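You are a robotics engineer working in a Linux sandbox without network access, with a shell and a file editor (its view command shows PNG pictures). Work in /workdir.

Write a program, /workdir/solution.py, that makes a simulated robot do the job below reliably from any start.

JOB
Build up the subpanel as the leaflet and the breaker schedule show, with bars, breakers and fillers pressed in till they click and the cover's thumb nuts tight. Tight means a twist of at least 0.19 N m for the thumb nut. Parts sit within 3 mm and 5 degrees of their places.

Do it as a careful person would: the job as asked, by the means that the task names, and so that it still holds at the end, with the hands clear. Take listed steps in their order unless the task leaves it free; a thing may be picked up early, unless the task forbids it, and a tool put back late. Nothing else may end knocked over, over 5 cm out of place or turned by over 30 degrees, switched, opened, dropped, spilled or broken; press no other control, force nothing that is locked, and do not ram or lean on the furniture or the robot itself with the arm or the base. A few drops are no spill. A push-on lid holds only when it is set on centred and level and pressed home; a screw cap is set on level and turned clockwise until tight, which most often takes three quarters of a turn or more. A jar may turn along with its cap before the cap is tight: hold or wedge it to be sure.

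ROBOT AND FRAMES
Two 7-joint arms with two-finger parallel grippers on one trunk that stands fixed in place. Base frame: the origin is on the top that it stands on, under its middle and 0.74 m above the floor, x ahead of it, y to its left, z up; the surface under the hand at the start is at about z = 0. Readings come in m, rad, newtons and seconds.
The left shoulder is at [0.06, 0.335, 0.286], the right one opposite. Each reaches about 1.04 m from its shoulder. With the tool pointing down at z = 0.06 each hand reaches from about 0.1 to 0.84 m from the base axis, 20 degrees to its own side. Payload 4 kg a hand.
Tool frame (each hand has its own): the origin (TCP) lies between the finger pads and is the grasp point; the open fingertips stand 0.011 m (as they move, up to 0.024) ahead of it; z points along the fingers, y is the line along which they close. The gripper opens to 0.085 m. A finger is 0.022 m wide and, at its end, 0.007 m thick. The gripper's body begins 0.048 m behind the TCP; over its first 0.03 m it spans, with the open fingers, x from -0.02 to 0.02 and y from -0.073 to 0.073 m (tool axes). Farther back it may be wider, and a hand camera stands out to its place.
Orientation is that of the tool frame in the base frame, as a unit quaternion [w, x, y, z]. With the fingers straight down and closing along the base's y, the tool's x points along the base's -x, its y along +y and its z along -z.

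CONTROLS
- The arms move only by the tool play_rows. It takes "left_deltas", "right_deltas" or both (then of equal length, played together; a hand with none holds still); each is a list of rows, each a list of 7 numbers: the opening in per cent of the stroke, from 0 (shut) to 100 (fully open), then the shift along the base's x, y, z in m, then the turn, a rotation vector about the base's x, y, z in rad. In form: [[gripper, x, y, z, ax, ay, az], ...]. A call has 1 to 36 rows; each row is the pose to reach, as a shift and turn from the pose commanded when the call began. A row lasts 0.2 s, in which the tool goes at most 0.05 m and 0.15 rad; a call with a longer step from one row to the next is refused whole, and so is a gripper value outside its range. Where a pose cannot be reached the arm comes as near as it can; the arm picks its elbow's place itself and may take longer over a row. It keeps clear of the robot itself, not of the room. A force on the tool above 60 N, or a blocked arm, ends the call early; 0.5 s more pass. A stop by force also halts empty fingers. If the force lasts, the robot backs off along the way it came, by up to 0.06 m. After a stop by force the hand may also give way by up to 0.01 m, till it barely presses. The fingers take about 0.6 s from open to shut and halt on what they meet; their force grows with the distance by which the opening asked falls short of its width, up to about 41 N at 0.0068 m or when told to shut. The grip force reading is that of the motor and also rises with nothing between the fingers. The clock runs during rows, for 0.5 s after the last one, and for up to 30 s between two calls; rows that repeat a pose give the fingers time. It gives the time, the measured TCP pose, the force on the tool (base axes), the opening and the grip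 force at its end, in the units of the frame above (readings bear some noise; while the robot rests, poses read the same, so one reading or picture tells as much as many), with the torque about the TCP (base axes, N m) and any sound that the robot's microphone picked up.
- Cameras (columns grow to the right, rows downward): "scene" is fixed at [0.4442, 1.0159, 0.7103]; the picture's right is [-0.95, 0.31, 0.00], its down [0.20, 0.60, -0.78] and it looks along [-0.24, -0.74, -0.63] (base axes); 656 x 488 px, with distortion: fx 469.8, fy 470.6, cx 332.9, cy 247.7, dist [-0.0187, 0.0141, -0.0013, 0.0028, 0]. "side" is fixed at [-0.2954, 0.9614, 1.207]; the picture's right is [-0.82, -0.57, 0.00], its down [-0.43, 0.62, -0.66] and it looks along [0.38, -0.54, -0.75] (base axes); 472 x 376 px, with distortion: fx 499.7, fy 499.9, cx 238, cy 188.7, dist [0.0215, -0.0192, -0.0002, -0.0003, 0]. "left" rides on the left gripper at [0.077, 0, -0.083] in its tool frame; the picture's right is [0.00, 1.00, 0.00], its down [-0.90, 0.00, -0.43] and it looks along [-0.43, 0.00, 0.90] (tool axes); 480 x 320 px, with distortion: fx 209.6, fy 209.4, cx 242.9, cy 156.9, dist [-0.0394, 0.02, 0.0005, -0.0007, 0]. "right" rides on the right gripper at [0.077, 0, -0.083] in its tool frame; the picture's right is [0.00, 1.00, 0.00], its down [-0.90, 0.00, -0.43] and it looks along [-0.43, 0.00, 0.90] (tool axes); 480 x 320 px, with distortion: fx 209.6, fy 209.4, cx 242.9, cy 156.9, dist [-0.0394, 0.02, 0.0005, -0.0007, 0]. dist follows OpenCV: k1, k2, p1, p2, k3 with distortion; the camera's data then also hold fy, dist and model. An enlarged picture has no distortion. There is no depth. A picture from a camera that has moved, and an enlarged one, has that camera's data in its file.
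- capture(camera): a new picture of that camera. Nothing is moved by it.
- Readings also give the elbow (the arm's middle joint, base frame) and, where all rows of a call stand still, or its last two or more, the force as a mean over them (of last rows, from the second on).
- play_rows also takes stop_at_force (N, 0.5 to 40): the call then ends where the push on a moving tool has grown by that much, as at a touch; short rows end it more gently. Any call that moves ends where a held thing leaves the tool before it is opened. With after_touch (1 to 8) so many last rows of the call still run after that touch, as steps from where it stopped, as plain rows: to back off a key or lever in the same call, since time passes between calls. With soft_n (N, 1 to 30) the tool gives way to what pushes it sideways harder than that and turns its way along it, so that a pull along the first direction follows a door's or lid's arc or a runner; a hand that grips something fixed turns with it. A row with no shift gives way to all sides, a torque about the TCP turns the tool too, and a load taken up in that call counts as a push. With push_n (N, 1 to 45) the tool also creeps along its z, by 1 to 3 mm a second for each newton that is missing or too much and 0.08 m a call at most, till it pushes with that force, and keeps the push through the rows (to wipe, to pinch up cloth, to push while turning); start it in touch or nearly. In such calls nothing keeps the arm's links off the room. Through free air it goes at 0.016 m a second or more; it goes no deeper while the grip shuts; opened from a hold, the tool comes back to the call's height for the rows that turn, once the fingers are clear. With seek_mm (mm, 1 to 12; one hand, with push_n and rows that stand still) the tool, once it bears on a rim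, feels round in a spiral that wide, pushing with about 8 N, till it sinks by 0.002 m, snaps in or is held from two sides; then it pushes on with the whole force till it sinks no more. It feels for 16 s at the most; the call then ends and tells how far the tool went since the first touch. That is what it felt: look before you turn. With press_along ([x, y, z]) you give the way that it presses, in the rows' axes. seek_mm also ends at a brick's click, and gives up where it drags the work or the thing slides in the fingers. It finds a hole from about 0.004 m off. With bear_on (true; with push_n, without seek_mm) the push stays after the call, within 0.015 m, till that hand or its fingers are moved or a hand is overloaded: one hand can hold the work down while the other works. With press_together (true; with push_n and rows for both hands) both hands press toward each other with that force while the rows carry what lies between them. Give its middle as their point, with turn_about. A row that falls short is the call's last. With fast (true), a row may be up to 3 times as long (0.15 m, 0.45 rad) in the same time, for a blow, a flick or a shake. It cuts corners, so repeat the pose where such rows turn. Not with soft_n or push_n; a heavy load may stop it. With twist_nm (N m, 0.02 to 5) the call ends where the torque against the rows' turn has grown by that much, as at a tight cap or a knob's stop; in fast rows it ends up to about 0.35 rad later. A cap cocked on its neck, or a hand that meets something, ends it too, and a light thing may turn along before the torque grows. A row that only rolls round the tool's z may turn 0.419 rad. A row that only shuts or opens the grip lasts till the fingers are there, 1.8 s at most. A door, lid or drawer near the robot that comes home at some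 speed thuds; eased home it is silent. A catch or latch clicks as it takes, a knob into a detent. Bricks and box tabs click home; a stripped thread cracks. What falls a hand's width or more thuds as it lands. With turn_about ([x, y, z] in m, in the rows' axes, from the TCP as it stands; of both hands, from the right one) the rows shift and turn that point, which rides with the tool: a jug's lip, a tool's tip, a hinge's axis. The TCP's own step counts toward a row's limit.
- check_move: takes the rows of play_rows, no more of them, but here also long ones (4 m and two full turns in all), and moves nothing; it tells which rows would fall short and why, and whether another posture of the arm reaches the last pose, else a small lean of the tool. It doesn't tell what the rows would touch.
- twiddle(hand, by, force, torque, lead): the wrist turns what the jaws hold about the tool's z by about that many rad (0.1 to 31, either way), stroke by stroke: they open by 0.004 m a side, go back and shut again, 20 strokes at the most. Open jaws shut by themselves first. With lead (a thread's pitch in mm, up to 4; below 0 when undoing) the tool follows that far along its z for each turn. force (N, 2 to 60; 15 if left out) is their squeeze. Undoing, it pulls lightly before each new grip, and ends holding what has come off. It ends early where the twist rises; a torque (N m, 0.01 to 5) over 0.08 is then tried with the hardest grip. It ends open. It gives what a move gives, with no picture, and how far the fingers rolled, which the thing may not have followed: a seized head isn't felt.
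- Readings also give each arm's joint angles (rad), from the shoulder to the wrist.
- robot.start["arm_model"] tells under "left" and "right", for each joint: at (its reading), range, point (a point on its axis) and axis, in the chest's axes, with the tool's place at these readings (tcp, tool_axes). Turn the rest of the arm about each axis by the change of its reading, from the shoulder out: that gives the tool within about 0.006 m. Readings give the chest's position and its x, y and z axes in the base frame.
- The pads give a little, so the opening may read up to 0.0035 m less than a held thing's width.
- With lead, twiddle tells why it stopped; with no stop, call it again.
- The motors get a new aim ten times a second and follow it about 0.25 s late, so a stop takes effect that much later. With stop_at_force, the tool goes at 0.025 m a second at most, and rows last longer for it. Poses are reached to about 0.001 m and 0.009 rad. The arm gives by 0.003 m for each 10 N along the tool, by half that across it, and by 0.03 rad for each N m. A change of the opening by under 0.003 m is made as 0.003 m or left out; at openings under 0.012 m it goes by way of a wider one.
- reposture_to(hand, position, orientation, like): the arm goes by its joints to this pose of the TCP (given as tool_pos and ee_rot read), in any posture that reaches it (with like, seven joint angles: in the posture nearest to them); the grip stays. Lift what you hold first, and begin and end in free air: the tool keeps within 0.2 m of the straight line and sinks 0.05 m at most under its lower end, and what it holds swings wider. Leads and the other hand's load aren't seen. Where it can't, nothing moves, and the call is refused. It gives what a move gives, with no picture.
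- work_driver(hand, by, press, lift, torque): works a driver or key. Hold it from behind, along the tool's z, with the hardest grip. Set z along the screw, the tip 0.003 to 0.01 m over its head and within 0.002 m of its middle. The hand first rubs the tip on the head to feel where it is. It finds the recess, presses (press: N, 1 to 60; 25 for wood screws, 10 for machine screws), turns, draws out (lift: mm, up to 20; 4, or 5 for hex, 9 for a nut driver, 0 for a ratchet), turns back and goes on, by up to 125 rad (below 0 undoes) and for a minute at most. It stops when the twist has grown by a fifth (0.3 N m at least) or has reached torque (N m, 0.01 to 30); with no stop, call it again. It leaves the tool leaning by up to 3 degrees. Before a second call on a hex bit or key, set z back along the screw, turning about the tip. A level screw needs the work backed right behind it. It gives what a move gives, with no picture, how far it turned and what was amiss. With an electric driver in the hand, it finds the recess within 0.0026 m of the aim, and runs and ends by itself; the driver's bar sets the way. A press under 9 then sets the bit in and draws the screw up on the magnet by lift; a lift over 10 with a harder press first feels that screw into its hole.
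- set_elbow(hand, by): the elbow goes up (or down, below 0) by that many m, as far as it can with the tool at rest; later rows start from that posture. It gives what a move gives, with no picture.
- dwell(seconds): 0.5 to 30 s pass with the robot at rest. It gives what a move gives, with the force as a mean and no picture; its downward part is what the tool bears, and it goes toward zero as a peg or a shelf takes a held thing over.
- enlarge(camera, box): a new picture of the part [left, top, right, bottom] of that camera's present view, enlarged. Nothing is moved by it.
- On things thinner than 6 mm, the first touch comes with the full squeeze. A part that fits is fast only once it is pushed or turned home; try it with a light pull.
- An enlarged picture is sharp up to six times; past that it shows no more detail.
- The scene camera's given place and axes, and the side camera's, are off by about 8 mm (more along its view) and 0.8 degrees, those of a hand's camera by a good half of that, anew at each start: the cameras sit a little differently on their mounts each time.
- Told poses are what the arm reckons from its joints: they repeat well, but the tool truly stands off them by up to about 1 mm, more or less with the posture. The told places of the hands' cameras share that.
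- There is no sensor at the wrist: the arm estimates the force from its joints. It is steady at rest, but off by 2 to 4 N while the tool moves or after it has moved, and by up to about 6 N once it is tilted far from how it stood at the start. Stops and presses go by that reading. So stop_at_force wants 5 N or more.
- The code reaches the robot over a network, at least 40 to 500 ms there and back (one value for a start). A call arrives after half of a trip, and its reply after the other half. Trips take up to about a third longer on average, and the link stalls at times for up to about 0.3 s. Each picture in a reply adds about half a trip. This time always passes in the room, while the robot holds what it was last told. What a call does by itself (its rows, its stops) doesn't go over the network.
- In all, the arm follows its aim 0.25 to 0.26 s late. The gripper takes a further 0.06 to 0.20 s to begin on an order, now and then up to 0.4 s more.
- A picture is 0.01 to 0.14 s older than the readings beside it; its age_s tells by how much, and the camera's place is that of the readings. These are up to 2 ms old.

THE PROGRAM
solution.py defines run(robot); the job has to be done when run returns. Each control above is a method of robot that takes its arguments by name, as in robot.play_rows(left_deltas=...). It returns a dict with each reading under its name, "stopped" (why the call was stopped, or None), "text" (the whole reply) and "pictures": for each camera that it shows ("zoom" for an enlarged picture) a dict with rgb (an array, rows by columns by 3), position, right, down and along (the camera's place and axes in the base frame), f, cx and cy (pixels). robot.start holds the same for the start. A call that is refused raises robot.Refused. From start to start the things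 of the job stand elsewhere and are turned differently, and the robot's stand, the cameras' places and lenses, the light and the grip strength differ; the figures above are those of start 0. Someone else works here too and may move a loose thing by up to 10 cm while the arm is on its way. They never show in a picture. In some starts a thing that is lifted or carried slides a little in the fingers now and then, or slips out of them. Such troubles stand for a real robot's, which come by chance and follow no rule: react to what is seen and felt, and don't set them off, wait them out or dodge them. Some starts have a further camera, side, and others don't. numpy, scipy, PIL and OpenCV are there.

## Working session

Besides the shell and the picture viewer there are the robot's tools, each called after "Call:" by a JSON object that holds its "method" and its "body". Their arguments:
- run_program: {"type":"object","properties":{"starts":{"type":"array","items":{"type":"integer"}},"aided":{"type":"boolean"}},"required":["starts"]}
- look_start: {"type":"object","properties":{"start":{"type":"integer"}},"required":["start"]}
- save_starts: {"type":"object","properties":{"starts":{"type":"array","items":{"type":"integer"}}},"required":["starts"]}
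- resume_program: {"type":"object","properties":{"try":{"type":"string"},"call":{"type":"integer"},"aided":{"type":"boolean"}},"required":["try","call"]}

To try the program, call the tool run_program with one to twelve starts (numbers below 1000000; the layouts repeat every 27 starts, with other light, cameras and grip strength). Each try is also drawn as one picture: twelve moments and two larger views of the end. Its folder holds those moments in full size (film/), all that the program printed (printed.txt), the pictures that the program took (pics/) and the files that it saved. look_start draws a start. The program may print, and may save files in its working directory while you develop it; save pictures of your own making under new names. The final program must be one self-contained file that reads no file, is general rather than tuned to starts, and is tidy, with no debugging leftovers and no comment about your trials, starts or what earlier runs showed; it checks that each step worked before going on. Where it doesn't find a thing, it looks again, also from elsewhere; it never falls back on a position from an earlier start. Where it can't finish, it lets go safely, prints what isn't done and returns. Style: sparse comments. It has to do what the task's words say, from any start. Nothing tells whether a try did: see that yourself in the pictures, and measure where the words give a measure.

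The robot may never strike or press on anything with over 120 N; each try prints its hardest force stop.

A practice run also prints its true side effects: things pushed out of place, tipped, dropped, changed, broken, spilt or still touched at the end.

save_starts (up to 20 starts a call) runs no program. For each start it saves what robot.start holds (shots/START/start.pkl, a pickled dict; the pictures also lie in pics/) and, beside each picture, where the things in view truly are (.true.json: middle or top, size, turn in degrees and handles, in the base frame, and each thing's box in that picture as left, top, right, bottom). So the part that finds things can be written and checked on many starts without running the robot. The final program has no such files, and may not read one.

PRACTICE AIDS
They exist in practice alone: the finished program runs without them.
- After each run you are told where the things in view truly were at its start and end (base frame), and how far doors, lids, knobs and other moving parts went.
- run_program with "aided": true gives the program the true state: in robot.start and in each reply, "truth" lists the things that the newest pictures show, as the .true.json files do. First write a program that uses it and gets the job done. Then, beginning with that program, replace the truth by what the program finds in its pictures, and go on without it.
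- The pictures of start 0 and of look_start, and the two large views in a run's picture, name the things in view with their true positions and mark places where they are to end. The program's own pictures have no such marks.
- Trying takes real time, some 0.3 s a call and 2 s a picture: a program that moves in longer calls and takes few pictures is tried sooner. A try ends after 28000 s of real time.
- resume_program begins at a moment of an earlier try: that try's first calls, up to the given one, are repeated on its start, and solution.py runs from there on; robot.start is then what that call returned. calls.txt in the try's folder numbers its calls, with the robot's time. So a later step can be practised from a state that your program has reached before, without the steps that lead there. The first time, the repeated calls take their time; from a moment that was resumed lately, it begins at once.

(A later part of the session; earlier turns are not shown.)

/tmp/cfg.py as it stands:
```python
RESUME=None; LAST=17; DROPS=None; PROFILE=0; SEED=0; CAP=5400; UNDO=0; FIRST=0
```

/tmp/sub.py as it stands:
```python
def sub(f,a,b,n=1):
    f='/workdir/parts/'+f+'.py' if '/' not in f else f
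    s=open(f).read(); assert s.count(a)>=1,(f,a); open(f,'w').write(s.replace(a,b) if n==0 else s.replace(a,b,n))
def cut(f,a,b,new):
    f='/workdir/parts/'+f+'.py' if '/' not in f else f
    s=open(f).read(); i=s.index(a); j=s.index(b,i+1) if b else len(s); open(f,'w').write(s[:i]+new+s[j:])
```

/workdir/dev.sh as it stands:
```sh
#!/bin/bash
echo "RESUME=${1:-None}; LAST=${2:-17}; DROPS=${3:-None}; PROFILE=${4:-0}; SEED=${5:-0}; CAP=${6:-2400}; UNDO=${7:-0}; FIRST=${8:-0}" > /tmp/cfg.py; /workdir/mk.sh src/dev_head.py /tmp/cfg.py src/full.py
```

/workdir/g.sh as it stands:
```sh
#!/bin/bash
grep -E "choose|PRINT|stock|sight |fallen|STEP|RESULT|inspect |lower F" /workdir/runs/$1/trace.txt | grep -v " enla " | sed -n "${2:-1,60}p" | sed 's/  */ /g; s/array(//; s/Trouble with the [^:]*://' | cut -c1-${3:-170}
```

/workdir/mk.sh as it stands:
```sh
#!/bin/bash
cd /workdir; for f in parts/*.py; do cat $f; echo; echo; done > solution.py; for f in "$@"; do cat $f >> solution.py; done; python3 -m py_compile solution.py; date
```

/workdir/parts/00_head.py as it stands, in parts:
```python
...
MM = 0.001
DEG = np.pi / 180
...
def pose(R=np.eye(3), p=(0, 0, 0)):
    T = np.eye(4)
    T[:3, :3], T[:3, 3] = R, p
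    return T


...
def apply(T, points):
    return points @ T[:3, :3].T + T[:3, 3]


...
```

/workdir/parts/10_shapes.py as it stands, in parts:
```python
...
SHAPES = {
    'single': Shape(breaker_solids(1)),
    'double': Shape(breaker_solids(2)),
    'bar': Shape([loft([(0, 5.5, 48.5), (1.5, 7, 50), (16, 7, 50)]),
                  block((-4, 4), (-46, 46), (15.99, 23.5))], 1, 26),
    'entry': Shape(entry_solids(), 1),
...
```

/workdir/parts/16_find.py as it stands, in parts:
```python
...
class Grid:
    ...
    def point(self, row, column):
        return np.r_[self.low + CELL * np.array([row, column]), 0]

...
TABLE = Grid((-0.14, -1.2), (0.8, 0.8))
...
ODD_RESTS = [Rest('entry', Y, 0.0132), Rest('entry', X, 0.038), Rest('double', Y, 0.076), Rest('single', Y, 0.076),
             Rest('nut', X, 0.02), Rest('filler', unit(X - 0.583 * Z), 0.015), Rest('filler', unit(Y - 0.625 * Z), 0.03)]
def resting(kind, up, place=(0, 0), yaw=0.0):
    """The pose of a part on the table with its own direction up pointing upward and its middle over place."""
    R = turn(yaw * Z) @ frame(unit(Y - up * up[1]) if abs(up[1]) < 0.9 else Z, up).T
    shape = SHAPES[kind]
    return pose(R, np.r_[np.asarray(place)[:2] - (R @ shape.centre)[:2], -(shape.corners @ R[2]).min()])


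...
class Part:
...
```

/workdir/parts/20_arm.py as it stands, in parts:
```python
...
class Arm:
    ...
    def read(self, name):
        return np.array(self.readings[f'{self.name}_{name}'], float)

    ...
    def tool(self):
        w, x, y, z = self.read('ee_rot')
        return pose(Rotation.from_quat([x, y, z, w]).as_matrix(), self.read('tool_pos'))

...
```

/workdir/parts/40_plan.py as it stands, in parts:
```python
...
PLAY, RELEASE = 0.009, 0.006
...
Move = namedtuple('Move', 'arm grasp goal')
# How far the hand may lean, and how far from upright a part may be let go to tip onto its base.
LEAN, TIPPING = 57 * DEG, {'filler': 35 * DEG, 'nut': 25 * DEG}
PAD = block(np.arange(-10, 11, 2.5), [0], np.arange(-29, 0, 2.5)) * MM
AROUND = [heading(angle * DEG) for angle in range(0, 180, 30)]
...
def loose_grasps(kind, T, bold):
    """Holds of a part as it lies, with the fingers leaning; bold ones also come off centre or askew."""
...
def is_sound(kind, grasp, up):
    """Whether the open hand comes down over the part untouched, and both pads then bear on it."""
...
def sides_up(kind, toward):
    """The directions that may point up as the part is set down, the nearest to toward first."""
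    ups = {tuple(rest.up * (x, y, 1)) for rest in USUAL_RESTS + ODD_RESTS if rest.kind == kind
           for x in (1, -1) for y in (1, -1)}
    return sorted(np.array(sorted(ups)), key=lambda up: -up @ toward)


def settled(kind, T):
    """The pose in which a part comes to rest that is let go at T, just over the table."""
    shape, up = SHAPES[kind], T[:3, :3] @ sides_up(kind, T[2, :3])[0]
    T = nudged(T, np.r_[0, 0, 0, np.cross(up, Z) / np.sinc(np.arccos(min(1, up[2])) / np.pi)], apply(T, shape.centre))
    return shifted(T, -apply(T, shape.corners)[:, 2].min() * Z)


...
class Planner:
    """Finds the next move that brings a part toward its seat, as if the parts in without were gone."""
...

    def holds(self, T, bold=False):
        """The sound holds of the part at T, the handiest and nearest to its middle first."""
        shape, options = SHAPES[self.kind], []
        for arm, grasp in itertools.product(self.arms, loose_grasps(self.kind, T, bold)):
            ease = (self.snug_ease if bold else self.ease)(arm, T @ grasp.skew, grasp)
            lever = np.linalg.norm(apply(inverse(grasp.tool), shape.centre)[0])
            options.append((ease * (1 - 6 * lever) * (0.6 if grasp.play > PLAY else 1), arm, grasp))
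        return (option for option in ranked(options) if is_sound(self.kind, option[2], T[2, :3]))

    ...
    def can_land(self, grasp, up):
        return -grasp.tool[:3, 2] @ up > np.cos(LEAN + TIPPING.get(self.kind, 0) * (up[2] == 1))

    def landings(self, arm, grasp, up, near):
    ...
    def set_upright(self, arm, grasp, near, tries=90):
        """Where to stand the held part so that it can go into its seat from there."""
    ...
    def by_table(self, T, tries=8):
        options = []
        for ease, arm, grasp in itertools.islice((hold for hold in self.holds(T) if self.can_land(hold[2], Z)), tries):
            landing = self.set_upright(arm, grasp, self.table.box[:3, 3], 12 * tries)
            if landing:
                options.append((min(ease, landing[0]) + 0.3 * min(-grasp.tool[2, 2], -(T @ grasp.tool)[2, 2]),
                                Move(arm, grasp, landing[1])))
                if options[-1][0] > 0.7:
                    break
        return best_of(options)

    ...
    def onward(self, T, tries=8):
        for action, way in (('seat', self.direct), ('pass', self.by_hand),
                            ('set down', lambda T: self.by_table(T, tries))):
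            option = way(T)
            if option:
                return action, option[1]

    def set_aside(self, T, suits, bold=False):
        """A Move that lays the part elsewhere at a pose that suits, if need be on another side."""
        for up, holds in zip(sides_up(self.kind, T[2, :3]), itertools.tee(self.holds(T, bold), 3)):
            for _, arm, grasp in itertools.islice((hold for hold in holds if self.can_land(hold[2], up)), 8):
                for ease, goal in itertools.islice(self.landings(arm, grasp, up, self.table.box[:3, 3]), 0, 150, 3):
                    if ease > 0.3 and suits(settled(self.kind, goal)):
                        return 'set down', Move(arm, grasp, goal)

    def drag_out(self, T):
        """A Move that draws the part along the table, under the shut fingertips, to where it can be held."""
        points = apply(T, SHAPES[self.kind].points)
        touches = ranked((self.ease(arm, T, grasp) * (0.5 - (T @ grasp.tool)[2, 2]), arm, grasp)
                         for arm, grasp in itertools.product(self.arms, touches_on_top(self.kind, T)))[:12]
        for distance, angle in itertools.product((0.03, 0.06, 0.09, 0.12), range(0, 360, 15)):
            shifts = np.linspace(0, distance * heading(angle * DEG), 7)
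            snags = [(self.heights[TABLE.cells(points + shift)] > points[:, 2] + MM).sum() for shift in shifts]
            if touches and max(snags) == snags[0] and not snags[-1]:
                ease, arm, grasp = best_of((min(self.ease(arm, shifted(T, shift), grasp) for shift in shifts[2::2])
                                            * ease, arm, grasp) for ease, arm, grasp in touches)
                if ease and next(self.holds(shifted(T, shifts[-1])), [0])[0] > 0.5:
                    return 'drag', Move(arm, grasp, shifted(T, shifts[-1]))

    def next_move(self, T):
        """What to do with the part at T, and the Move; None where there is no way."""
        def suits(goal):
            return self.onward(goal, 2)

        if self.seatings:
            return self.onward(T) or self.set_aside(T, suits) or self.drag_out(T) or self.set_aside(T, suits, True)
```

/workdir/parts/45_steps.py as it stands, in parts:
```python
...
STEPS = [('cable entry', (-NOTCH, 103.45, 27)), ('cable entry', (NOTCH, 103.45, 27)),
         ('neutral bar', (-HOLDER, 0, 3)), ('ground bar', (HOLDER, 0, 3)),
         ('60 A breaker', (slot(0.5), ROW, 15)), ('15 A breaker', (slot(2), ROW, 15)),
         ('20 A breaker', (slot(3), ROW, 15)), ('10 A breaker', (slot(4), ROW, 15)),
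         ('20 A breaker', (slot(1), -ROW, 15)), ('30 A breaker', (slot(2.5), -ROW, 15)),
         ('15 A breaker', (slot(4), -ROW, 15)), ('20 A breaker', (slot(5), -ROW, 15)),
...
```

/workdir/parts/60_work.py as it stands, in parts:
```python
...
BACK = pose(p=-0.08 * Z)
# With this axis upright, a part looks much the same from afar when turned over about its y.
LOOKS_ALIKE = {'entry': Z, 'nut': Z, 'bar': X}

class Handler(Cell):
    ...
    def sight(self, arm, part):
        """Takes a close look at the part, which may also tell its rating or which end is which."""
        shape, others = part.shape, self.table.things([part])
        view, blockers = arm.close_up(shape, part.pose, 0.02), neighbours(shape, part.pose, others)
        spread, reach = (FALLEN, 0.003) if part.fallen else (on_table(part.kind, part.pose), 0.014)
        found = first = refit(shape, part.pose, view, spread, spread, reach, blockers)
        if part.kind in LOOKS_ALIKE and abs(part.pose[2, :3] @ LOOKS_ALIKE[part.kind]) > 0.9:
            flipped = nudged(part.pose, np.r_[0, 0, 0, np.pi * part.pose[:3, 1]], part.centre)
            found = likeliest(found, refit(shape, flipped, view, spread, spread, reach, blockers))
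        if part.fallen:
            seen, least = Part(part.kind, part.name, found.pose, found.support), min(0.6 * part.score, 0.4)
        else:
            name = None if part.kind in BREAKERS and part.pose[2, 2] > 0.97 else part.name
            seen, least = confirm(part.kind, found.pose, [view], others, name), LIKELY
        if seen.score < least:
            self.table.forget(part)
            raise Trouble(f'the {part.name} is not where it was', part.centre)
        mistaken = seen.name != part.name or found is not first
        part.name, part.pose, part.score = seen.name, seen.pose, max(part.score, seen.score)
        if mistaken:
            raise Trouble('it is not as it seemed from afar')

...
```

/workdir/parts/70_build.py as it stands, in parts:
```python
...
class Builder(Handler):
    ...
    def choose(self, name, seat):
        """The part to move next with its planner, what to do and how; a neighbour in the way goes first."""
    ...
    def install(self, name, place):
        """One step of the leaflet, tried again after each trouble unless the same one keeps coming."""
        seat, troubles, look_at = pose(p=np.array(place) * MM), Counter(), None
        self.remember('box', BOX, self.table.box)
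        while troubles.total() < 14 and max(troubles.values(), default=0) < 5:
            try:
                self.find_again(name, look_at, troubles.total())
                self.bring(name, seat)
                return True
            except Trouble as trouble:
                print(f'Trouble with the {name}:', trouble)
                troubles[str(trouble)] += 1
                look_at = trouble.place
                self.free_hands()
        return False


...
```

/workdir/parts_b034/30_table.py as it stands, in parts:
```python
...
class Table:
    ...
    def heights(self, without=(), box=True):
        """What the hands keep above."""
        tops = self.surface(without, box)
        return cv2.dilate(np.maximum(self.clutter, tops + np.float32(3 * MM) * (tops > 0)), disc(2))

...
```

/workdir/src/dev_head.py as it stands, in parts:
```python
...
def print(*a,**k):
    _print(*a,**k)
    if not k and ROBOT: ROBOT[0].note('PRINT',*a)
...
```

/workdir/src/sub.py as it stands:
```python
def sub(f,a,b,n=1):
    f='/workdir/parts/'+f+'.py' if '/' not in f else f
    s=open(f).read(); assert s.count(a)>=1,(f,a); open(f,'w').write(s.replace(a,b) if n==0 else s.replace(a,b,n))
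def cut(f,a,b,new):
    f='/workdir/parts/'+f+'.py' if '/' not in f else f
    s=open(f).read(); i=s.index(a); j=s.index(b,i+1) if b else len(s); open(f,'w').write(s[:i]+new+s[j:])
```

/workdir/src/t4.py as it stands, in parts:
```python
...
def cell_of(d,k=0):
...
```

```bash
cd /workdir; python3 - <<'E'
exec(open('/workdir/src/sub.py').read())
sub('60_work',"""# With this axis upright, a part looks much the same from afar when turned over about its y.
LOOKS_ALIKE = {'entry': Z, 'nut': Z, 'bar': X}""","""# With these axes upright, a part looks much the same from afar when turned over about its y.
LOOKS_ALIKE = {'entry': X + Y + Z, 'nut': Z, 'bar': X}""")
sub('60_work',"abs(part.pose[2, :3] @ LOOKS_ALIKE[part.kind]) > 0.9","np.abs(part.pose[2, :3]) @ LOOKS_ALIKE[part.kind] > 0.9")
E
cat > src/t40.py <<'E'
# planner Monte Carlo on odd poses: t40 seed n kinds...
import sys; args=sys.argv[1:]; sys.argv=sys.argv[:1]
exec(open('/workdir/src/t4.py').read().split('def dry')[0]); cv2.setNumThreads(1)
rng=np.random.default_rng(int(args[0])); D=sorted(glob.glob('/workdir/runs/037_*'))
CASES={'eu':('entry',-Z,1),'ey':('entry',Y,1),'ex':('entry',X,1),'nu':('nut',-Z,16),'nx':('nut',X,16),'dy':('double',Y,4),'sy':('single',Y,5),'sx':('single',X,5),'dx':('double',X,4),'fx':('filler',ODD_RESTS[5].up,14),'fy':('filler',ODD_RESTS[6].up,14),'bx':('bar',X,3),'bz':('bar',Z,3),'nz':('nut',Z,16),'ez':('entry',Z,1),'fz':('filler',Z,14)}
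for case in args[2:]:
    kind,up,k=CASES[case]; res=[]; t0=time.time()
    for i in range(int(args[1])):
        d=D[rng.integers(len(D))]
        if not os.path.exists(d+f'/state_{k}.pkl'): continue
        c=cell_of(d,k); tb=c.table; name=STEPS[k][0]; seat=pose(p=np.array(STEPS[k][1])*MM)
        tb.parts=[p for p in tb.parts if p.name!=name]; H=tb.heights(); sh=SHAPES[kind]
        cells=np.argwhere(tb.field&(H==0))
        while True:
            T=resting(kind,up,TABLE.point(*cells[rng.integers(len(cells))]),rng.uniform(0,6.28))
            if (H[TABLE.cells(apply(T,sh.points))]==0).all(): break
        part=Part(kind,name,T,2); tb.parts.append(part); txt=''; at=T[:2,3].round(2)
        for m in range(9):
            try: p,P,act,mv=c.choose(name,seat)
            except Trouble: txt+='FAIL'; break
            txt+='*'*(p is not part)+'~'*(mv.grasp.play>PLAY)+act[0+2*(act=='seat')]
            if act in('seat','pass'): break
            p.pose=settled(p.kind,mv.goal) if act!='drag' else mv.goal
        else: txt+='LOOP'
        res.append(txt if txt[-1] in 'ap' else f'{txt}@{d[-3:]}{at}')
    print(case,'%.0fs'%(time.time()-t0),dict(Counter(res)),flush=True)
E
(OMP_NUM_THREADS=1 timeout 280 python3 src/t40.py 0 25 eu ey ex > /tmp/a.txt 2>&1 & OMP_NUM_THREADS=1 timeout 280 python3 src/t40.py 0 25 nu nx > /tmp/b.txt 2>&1; wait); cat /tmp/a.txt /tmp/b.txt
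```

```text
eu 90s {'ssa': 10, 'dddddddddLOOP@179[ 0.33 -0.47]': 1, 'dddddddddLOOP@183[ 0.32 -0.79]': 1, 'dssa': 1, 'dddddddddLOOP@167[ 0.02 -0.26]': 1, '*sssa': 2, 'dddssa': 2, 'dddddddddLOOP@170[ 0.19 -0.47]': 1, 'dddddddddLOOP@168[ 0.19 -0.47]': 1, 'dddddddddLOOP@162[0.08 0.02]': 1, 'dddddddddLOOP@170[ 0.51 -0.37]': 1, 'ddssa': 1, 'dddddddddLOOP@167[ 0.52 -0.29]': 1, 'dddddddddLOOP@183[ 0.41 -0.39]': 1}
ey 18s {'ssa': 9, 'sa': 9, 'dsa': 3, 'dssa': 3, '*sssa': 1}
ex 17s {'sa': 11, 'dsa': 1, '*ssa': 1, 'ssa': 11, 'dssa': 1}
nu 110s {'ssa': 18, 'ddssa': 1, 'dddddddddLOOP@173[ 0.24 -0.68]': 1, 'dssa': 1, 'dddddddddLOOP@183[ 0.48 -0.71]': 1, 'dddddddddLOOP@162[ 0.53 -0.03]': 1}
nx 63s {'sa': 14, 'ssa': 3, '~ssa': 4, 'dsa': 1}
```

```bash
cd /workdir; python3 - <<'E'
exec(open('/workdir/src/sub.py').read())
sub('40_plan',"""# How far the hand may lean, and how far from upright a part may be let go to tip onto its base.
LEAN, TIPPING = 57 * DEG, {'filler': 35 * DEG, 'nut': 25 * DEG}
""","""LEAN = 57 * DEG
# The axis that a light part tips upright by itself, and from how far, when it is let go.
TIPPING = {'filler': (Z, 35 * DEG), 'nut': (Z, 25 * DEG), 'entry': (Y, 35 * DEG)}
""")
sub('40_plan',"""        return -grasp.tool[:3, 2] @ up > np.cos(LEAN + TIPPING.get(self.kind, 0) * (up[2] == 1))
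""","""        axis, tipping = TIPPING.get(self.kind, (Z, 0))
        return -grasp.tool[:3, 2] @ up > np.cos(LEAN + tipping * (abs(axis @ up) == 1))
""")
sub('40_plan',"""        for up, holds in zip(sides_up(self.kind, T[2, :3]), itertools.tee(self.holds(T, bold), 3)):
""","""        for up, holds in zip(sides_up(self.kind, T[2, :3]), itertools.tee(self.holds(T, bold), 4)):
""")
E
(OMP_NUM_THREADS=1 timeout 280 python3 src/t40.py 0 25 eu ey ex ez > /tmp/a.txt 2>&1 & OMP_NUM_THREADS=1 timeout 280 python3 src/t40.py 1 20 dy sy fx fy > /tmp/b.txt 2>&1; wait); cat /tmp/a.txt /tmp/b.txt
```

```text
eu 41s {'ssa': 20, 'dssa': 2, '*sssa': 2, '~ssa': 1}
ey 19s {'ssa': 10, 'sa': 9, 'dssa': 3, 'dsa': 2, '*sssa': 1}
ex 15s {'sa': 12, 'FAIL@165[-0.01 -0.45]': 1, '*ssa': 1, 'ssa': 10, '~ssa': 1}
ez 14s {'sa': 8, 'a': 15, '*sa': 1, '*s~sa': 1}
dy 18s {'ssa': 5, 'sa': 15}
sy 23s {'sa': 10, 'ssa': 8, '~ssa': 1}
fx 30s {'sa': 7, 'ssa': 9, 'dssa': 2, 'dsa': 1}
fy 25s {'sa': 10, 'ssa': 8}
```

```bash
cd /workdir; python3 - <<'E'
exec(open('/workdir/src/sub.py').read())
cut('40_plan',"    def set_aside(self","    def drag_out",'''    def asides(self, T, bold):
        """Moves that lay the part elsewhere, first with the same side up."""
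        for up, holds in zip(sides_up(self.kind, T[2, :3]), itertools.tee(self.holds(T, bold), 4)):
            for _, arm, grasp in itertools.islice((hold for hold in holds if self.can_land(hold[2], up)), 8):
                landings = itertools.islice(self.landings(arm, grasp, up, self.table.box[:3, 3]), 0, 150, 3)
                yield from (Move(arm, grasp, goal) for ease, goal in landings if ease > 0.3)

    def set_aside(self, T, suits, bold=False, tries=None):
        for move in itertools.islice(self.asides(T, bold), tries):
            if suits(settled(self.kind, move.goal)):
                return 'set down', move

''')
sub('40_plan','''        def suits(goal):
            return self.onward(goal, 2)

        if self.seatings:
            return self.onward(T) or self.set_aside(T, suits) or self.drag_out(T) or self.set_aside(T, suits, True)
''','''        def suits(goal):
            return self.onward(goal, 2)

        def aside(bold):
            return (self.set_aside(T, suits, bold)
                    or self.set_aside(T, lambda goal: self.set_aside(goal, suits), bold, tries=8))

        if self.seatings:
            return self.onward(T) or aside(False) or self.drag_out(T) or aside(True)
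''')
sub('70_build',"while troubles.total() < 14 and max(troubles.values(), default=0) < 5:","while troubles.total() < 20 and max(troubles.values(), default=0) < 7:")
E
(OMP_NUM_THREADS=1 timeout 280 python3 src/t40.py 0 25 nu nx > /tmp/a.txt 2>&1 & OMP_NUM_THREADS=1 timeout 280 python3 src/t40.py 1 30 bx sx dx nz fz > /tmp/b.txt 2>&1; wait); cat /tmp/a.txt /tmp/b.txt; ./g.sh 037_start180 1,12;  ./g.sh 037_start168 1,12
```

```text
nu 149s {'ssa': 18, 'ddssa': 1, 'dddddddddLOOP@173[ 0.24 -0.68]': 1, 'dssa': 1, 'dddddddddLOOP@183[ 0.48 -0.71]': 1, 'dddddddddLOOP@162[ 0.53 -0.03]': 1}
nx 62s {'sa': 14, 'ssa': 3, '~ssa': 4, 'dsa': 1}
bx 48s {'p': 26, 'sp': 2, '*sdp': 1, 'dp': 1}
sx 33s {'sa': 15, 'ssa': 13}
dx 44s {'sa': 18, 'ssa': 12}
nz 52s {'sa': 8, 'a': 21, 'dsa': 1}
fz 7s {'sa': 4, 'a': 23}
 STEP 0 cable entry
 stock missing {} [('ca', 173, -358, 7, 0.99)]
 choose ('cable entry', [ 0.12, -0.07, 0.02]), 'seat', 'right')
 sight cable entry [-0.3 2.1 -0.2 -0. 0. -4.1] score 1.68 true-est [-0.2 -2. 0.3] z0.017 tilt 0 yaw 9.0
 inspect True cable entry [ 0.6 0.4 0.4 0.1 0. -0.1] support 0.99 | seat true-est [-0.3 -0.9 2.7] z0.044 tilt 0 yaw -90.0
 STEP 1 cable entry
 choose ('cable entry', [ 0.17, -0.36, 0.01]), 'drag', 'left')
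 sight cable entry [0. 0. 0. 0. 0. 0.] the cable entry is not where it was true-est [ 0.4 -2.2 10.4] z0.017 tilt 0 yaw 24.0
 PRINT  the cable entry is not where it was
 stock missing {} [('ca', 174, -359, 17, 1.73)]
 choose ('cable entry', [ 0.17, -0.36, 0.02]), 'set down', 'right')
 sight cable entry [-0.8 0.7 -0.2 -0.1 -0. -0.7] score 1.78 true-est [-0.5 -1.4 0.7] z0.017 tilt 0 yaw 24.0
 STEP 0 cable entry
 stock missing {'cable entry': 1} [('ca', 111, -122, 17, 1.04)]
 fallen cable entry 18s [-285.11 341.01 19.07] up [ 0.02 -0.99 -0.15] support 0.46 true-est [-477.3 -139.8 -0.3] z0.017 tilt 0 yaw 55.0
 choose ('cable entry', [ 0.11, -0.12, 0.02]), 'set down', 'left')
 sight cable entry [ 0.1 0.5 0.1 -0. 0. -0.7] score 1.59 true-est [-0.1 -0.1 0.2] z0.017 tilt 0 yaw 167.0
 choose ('cable entry', [ 0.17, -0.12, 0.02]), 'seat', 'right')
 sight cable entry [-0.4 -0.3 -0.3 -0. 0.1 -0.1] score 1.63 true-est [-0.6 0.3 0.4] z0.017 tilt 0 yaw 0.0
 inspect True cable entry [ 0.2 -0.3 0.1 0.1 0.1 -0.2] support 0.91 | seat true-est [0.2 1. 1.9] z0.044 tilt 0 yaw -90.0
 STEP 1 cable entry
 choose there is no way to take the cable entry
 PRINT  there is no way to take the cable entry
 stock missing {} [('ca', 186, -335, 17, 1.5)]
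```

```bash
cd /workdir; cat > src/t41.py <<'E'
import sys; args=sys.argv[1:]; sys.argv=sys.argv[:1]
exec(open('/workdir/src/t4.py').read().split('def dry')[0])
for d,pl in (('173',(0.24,-0.68)),('183',(0.48,-0.71)),('162',(0.53,-0.03))):
    c=cell_of('/workdir/runs/037_start'+d,16); tb=c.table; tb.parts=[]; seat=pose(p=np.array(STEPS[16][1])*MM)
    T=resting('nut',-Z,pl,0.3); part=Part('nut','thumb nut',T,2); tb.parts.append(part); P=Planner(c,part,seat)
    H=list(P.holds(T)); print(d,len(P.seatings),len(H),Counter((a.name[0],round(np.degrees(np.arccos(g.tool[2,2])))) for x,a,g in H))
    for up in sides_up('nut',T[2,:3]):
        hs=[h for h in H if P.can_land(h[2],up)]; print(' up',up,len(hs),[(round(h[0],2),len(list(itertools.islice(P.landings(h[1],h[2],up,tb.box[:3,3]),20)))) for h in hs[:8]])
    A=list(P.asides(T,False)); print(' asides',len(A),[ (m.goal[:3,3].round(2),m.goal[2,:3].round(2)) for m in A[:3]])
E
OMP_NUM_THREADS=1 timeout 570 python3 src/t41.py
```

```text
173 12 0 Counter()
 up [-1.  0.  0.] 0 []
 up [1. 0. 0.] 0 []
 up [0. 0. 1.] 0 []
 asides 0 []
183 12 16 Counter({('r', 20): 4, ('r', 35): 4, ('r', 45): 4, ('r', 0): 2, ('r', 55): 2})
 up [-1.  0.  0.] 0 []
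 up [1. 0. 0.] 8 [(np.float64(0.64), 20), (np.float64(0.64), 0), (np.float64(0.63), 20), (np.float64(0.6), 20), (np.float64(0.44), 0), (np.float64(0.44), 0), (np.float64(0.42), 20), (np.float64(0.35), 0)]
 up [0. 0. 1.] 0 []
 asides 134 [(array([ 0.28, -0.74,  0.01]), array([1., 0., 0.])), (array([ 0.33, -0.75,  0.01]), array([1., 0., 0.])), (array([ 0.19, -0.75,  0.01]), array([1., 0., 0.]))]
162 24 28 Counter({('l', 35): 6, ('l', 20): 4, ('r', 20): 4, ('r', 35): 4, ('l', 45): 4, ('l', 0): 2, ('r', 45): 2, ('r', 0): 1, ('l', 55): 1})
 up [-1.  0.  0.] 0 []
 up [1. 0. 0.] 10 [(np.float64(0.64), 20), (np.float64(0.64), 0), (np.float64(0.64), 0), (np.float64(0.63), 20), (np.float64(0.63), 20), (np.float64(0.44), 0), (np.float64(0.44), 0), (np.float64(0.36), 20)]
 up [0. 0. 1.] 0 []
 asides 93 [(array([ 0.32, -0.1 ,  0.01]), array([1., 0., 0.])), (array([0.46, 0.34, 0.01]), array([1., 0., 0.])), (array([ 0.27, -0.14,  0.01]), array([1., 0., 0.]))]
```

```bash
cd /workdir; cat > src/t41.py <<'E'
import sys; args=sys.argv[1:]; sys.argv=sys.argv[:1]
exec(open('/workdir/src/t4.py').read().split('def dry')[0])
for d,pl in (('183',(0.48,-0.71)),('162',(0.53,-0.03))):
    c=cell_of('/workdir/runs/037_start'+d,16); tb=c.table; tb.parts=[]; seat=pose(p=np.array(STEPS[16][1])*MM)
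    T=resting('nut',-Z,pl,0.3); part=Part('nut','thumb nut',T,2); tb.parts.append(part); P=Planner(c,part,seat)
    for m in list(P.asides(T,False))[:30:6]:
        G=settled('nut',m.goal); H=list(P.holds(G)); print(G[:3,3].round(2),G[:3,2].round(1),G[2,:3].round(1),[(a.name[0],round(np.degrees(np.arccos(-g.tool[2,2]))),round(float(x),2),P.can_land(g,Z)and len(list(itertools.islice(P.landings(a,g,Z,tb.box[:3,3]),24))), P.can_land(g,Z) and bool(P.set_upright(a,g,tb.box[:3,3],24))) for x,a,g in H if P.can_land(g,Z)],len(H))
    for g in loose_grasps('nut',G,False): print(round(np.degrees(np.arccos(-g.tool[2,2]))),is_sound('nut',g,G[2,:3]),end='; ')
    print()
E
OMP_NUM_THREADS=1 timeout 570 python3 src/t41.py
```

```text
[ 0.28 -0.74  0.01] [-1.  0.  0.] [1. 0. 0.] [('r', 45, 0.64, 24, True), ('r', 55, 0.64, 24, True), ('r', 70, 0.63, 24, True), ('r', 70, 0.63, 24, True), ('r', 55, 0.54, 0, False), ('r', 45, 0.33, 24, True)] 15
[ 0.21 -0.79  0.01] [1. 0. 0.] [1. 0. 0.] [('r', 45, 0.64, 24, True), ('r', 55, 0.64, 24, True), ('r', 70, 0.63, 24, True), ('r', 70, 0.63, 24, True), ('r', 55, 0.59, 0, False), ('r', 45, 0.54, 24, True), ('r', 35, 0.52, 24, True)] 16
[-0.01 -0.7   0.01] [-0.9  0.5  0. ] [1. 0. 0.] [] 8
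[ 0.2  -0.75  0.01] [-0.9  0.5  0. ] [1. 0. 0.] [('r', 70, 0.63, 24, True), ('r', 70, 0.63, 24, True)] 10
[ 0.22 -0.8   0.01] [0.5 0.9 0. ] [1. 0. 0.] [('r', 70, 0.63, 24, True), ('r', 70, 0.63, 24, True), ('r', 55, 0.49, 0, False)] 11
90 True; 90 True; 110 True; 110 True; 70 True; 70 True; 125 True; 125 True; 55 True; 55 True; 135 True; 135 True; 45 True; 45 True; 145 True; 145 True; 35 True; 35 True; 
[ 0.32 -0.1   0.01] [-1.  0.  0.] [1. 0. 0.] [('l', 55, 0.64, 24, True), ('l', 70, 0.63, 24, True), ('l', 70, 0.63, 24, True), ('l', 55, 0.62, 0, False), ('l', 45, 0.59, 24, True), ('r', 70, 0.54, 19, True), ('l', 45, 0.38, 24, True)] 22
[0.44 0.44 0.01] [-0. -1.  0.] [1. 0. 0.] [('l', 45, 0.64, 24, True), ('l', 55, 0.64, 24, True), ('l', 70, 0.63, 24, True), ('l', 70, 0.63, 24, True), ('r', 45, 0.58, 24, True), ('r', 45, 0.58, 24, True), ('r', 35, 0.57, 24, True), ('r', 55, 0.54, 20, True), ('r', 55, 0.54, 0, False), ('l', 55, 0.38, 0, False)] 19
[0.46 0.33 0.01] [-0.5  0.9  0. ] [1. 0. 0.] [('l', 45, 0.64, 24, True), ('l', 55, 0.64, 24, True), ('l', 70, 0.63, 24, True), ('l', 70, 0.63, 24, True)] 18
[ 0.2  -0.14  0.01] [-1.  0.  0.] [1. 0. 0.] [('l', 70, 0.53, 24, True), ('l', 70, 0.53, 24, True)] 14
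[ 0.35 -0.14  0.01] [-0.9 -0.5  0. ] [1. 0. 0.] [('l', 70, 0.63, 24, True), ('l', 70, 0.63, 24, True), ('l', 55, 0.37, 24, True), ('l', 55, 0.37, 0, False)] 17
90 True; 90 True; 110 True; 110 True; 70 True; 70 True; 125 True; 125 True; 55 True; 55 True; 135 True; 135 True; 45 True; 45 True; 145 True; 145 True; 35 True; 35 True; 
```

```bash
cd /workdir; python3 - <<'E'
exec(open('/workdir/src/sub.py').read())
sub('40_plan',"""           for x in (1, -1) for y in (1, -1)}
""","""           for x in (1, -1) for y in (1, -1)}
    if kind == 'nut':
        ups = {tuple(s * up) for up in (Z, *AROUND) for s in (1, -1)}
""")
sub('40_plan',"""        for up, holds in zip(sides_up(self.kind, T[2, :3]), itertools.tee(self.holds(T, bold), 4)):
""","""        sides = sides_up(self.kind, T[2, :3])
        for up, holds in zip(sides, itertools.tee(self.holds(T, bold), len(sides))):
""")
E
(OMP_NUM_THREADS=1 timeout 280 python3 src/t40.py 0 25 nu > /tmp/a.txt 2>&1 & OMP_NUM_THREADS=1 timeout 280 python3 src/t40.py 0 25 nx eu > /tmp/b.txt 2>&1; wait); cat /tmp/a.txt /tmp/b.txt
```

```text
nx 96s {'sa': 15, 'ssa': 5, 'FAIL@173[ 0.25 -0.68]': 1, 'dssa': 2}
eu 47s {'ssa': 20, 'dssa': 3, '*sssa': 1, '~ssa': 1}
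```

```bash
cd /workdir; sed -i "s/        res.append(txt if/        if os.environ.get('V'): print(txt,d[-3:],at,'%.0fs'%(time.time()-t0),flush=True)\n        res.append(txt if/" src/t40.py; (V=1 OMP_NUM_THREADS=1 timeout 200 python3 src/t40.py 0 25 nu > /tmp/a.txt 2>&1 & V=1 OMP_NUM_THREADS=1 timeout 200 python3 src/t40.py 1 25 nu > /tmp/b.txt 2>&1; wait); cat /tmp/a.txt /tmp/b.txt
```

```text
ssa 180 [ 0.39 -0.1 ] 157s
ssa 171 [ 0.33 -0.61] 168s
```

```bash
cd /workdir; python3 - <<'E'
exec(open('/workdir/src/sub.py').read())
cut('40_plan',"    def holds(self","            ease = (self.snug_ease",'''    def holds(self, T, bold=False, up=None):
        """The sound holds of the part at T from which it can land with up upward, the handiest first."""
        shape, options = SHAPES[self.kind], []
        grasps = (grasp for grasp in loose_grasps(self.kind, T, bold) if up is None or self.can_land(grasp, up))
        for arm, grasp in itertools.product(self.arms, grasps):
''')
sub('40_plan',"itertools.islice((hold for hold in self.holds(T) if self.can_land(hold[2], Z)), tries):","itertools.islice(self.holds(T, up=Z), tries):")
sub('40_plan',"""        sides = sides_up(self.kind, T[2, :3])
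        for up, holds in zip(sides, itertools.tee(self.holds(T, bold), len(sides))):
            for _, arm, grasp in itertools.islice((hold for hold in holds if self.can_land(hold[2], up)), 8):
""","""        for up in sides_up(self.kind, T[2, :3]):
            for _, arm, grasp in itertools.islice(self.holds(T, bold, up), 8):
""")
E
(V=1 OMP_NUM_THREADS=1 timeout 150 python3 src/t40.py 0 25 nu > /tmp/a.txt 2>&1 & V=1 OMP_NUM_THREADS=1 timeout 150 python3 src/t40.py 1 25 nu > /tmp/b.txt 2>&1; wait); cat /tmp/a.txt /tmp/b.txt
```

```text
ssa 180 [ 0.39 -0.1 ] 17s
ssa 168 [ 0.07 -0.61] 40s
ssa 167 [ 0.45 -0.12] 60s
ssa 173 [ 0.31 -0.91] 79s
ssa 176 [ 0.35 -0.07] 98s
ssa 168 [ 0.49 -0.68] 116s
ssa 170 [ 0.48 -0.01] 136s
ssa 171 [ 0.33 -0.61] 17s
ssa 162 [ 0.14 -0.17] 45s
ssa 167 [ 0.17 -0.83] 65s
ssa 168 [ 0.49 -0.13] 83s
ssa 176 [ 0.5  -0.34] 103s
ssa 168 [ 0.29 -0.77] 120s
ssa 165 [ 0.21 -0.24] 138s
```

```bash
cd /workdir; (OMP_NUM_THREADS=1 timeout 500 python3 src/t29.py runs/037_start179 runs/037_start168 runs/034_start152 > /tmp/a.txt 2>&1 &  OMP_NUM_THREADS=1 timeout 500 python3 src/t29.py runs/037_start180 runs/037_start183 runs/034_start143 > /tmp/b.txt 2>&1; wait); cat /tmp/a.txt /tmp/b.txt | cut -c1-400
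```

```text
037_start179 28 187s 175/58/peak 233 [319.3  20.3   1.5] miss {} mean 1.403 [('20 A breaker', 1.35, 'ok'), ('20 A breaker', 1.31, 'ok'), ('30 A breaker', 1.27, 'ok'), ('10 A breaker', 1.27, 'ok'), ('20 A breaker', 1.27, 'ok'), ('ground bar', 1.23, 'ok'), ('15 A breaker', 1.12, 'ok'), ('15 A breaker', 1.1, 'ok')] clutter 262363
037_start168 36 160s 167/58/peak 263 [ 320.2 -481.    -1.6] miss {'cable entry': 1} mean 1.482 [('ground bar', 1.27, 'ok'), ('15 A breaker', 1.24, 'ok')] clutter 190850
037_start180 36 147s 181/57/peak 261 [ 320.8 -529.6   -2.4] miss {'cable entry': 1} mean 1.551 [('cable entry', 1.19, 'ok')] clutter 182268
037_start183 36 139s 186/57/peak 268 [ 269.  -529.1   -1.1] miss {} mean 1.566 [('15 A breaker', 1.34, 'ok'), ('20 A breaker', 1.33, 'ok'), ('neutral bar', 1.29, 'ok')] clutter 181098
034_start143 34 152s 199/57/peak 268 [ 319.9 -279.2   -0.5] miss {'thumb nut': 1} mean 1.467 [('15 A breaker', 1.34, 'ok'), ('ground bar', 1.31, 'ok'), ('20 A breaker', 1.3, 'ok'), ('neutral bar', 1.3, 'ok'), ('cable entry', 1.26, 'ok')] clutter 229087
```

```bash
ps aux --sort=-%cpu | head -5 | cut -c1-200; uptime; cd /workdir; time python3 -c "
import numpy as np,time
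t=time.time(); s=0
for i in range(10000000): s+=i
print(time.time()-t)"
```

```text
USER       PID %CPU %MEM    VSZ   RSS TTY      STAT START   TIME COMMAND
agent     8790 25.0  0.1   7112  4216 ?        R    17:22   0:00 ps aux --sort=-%cpu
root      8679  1.9  0.0      0     0 ?        I    17:21   0:01 [kworker/0:1-events]
root      8658  0.9  0.0      0     0 ?        I    17:12   0:05 [kdamond.0]
 17:22:04 up 17:23,  0 users,  load average: 1.36, 1.67, 1.71
2.605624198913574
real	0m3.225s
user	0m3.211s
sys	0m0.081s
```

```bash
cd /workdir; ./dev.sh None 17 None 0 0 6000 0
```

```text
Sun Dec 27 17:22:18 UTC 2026
```

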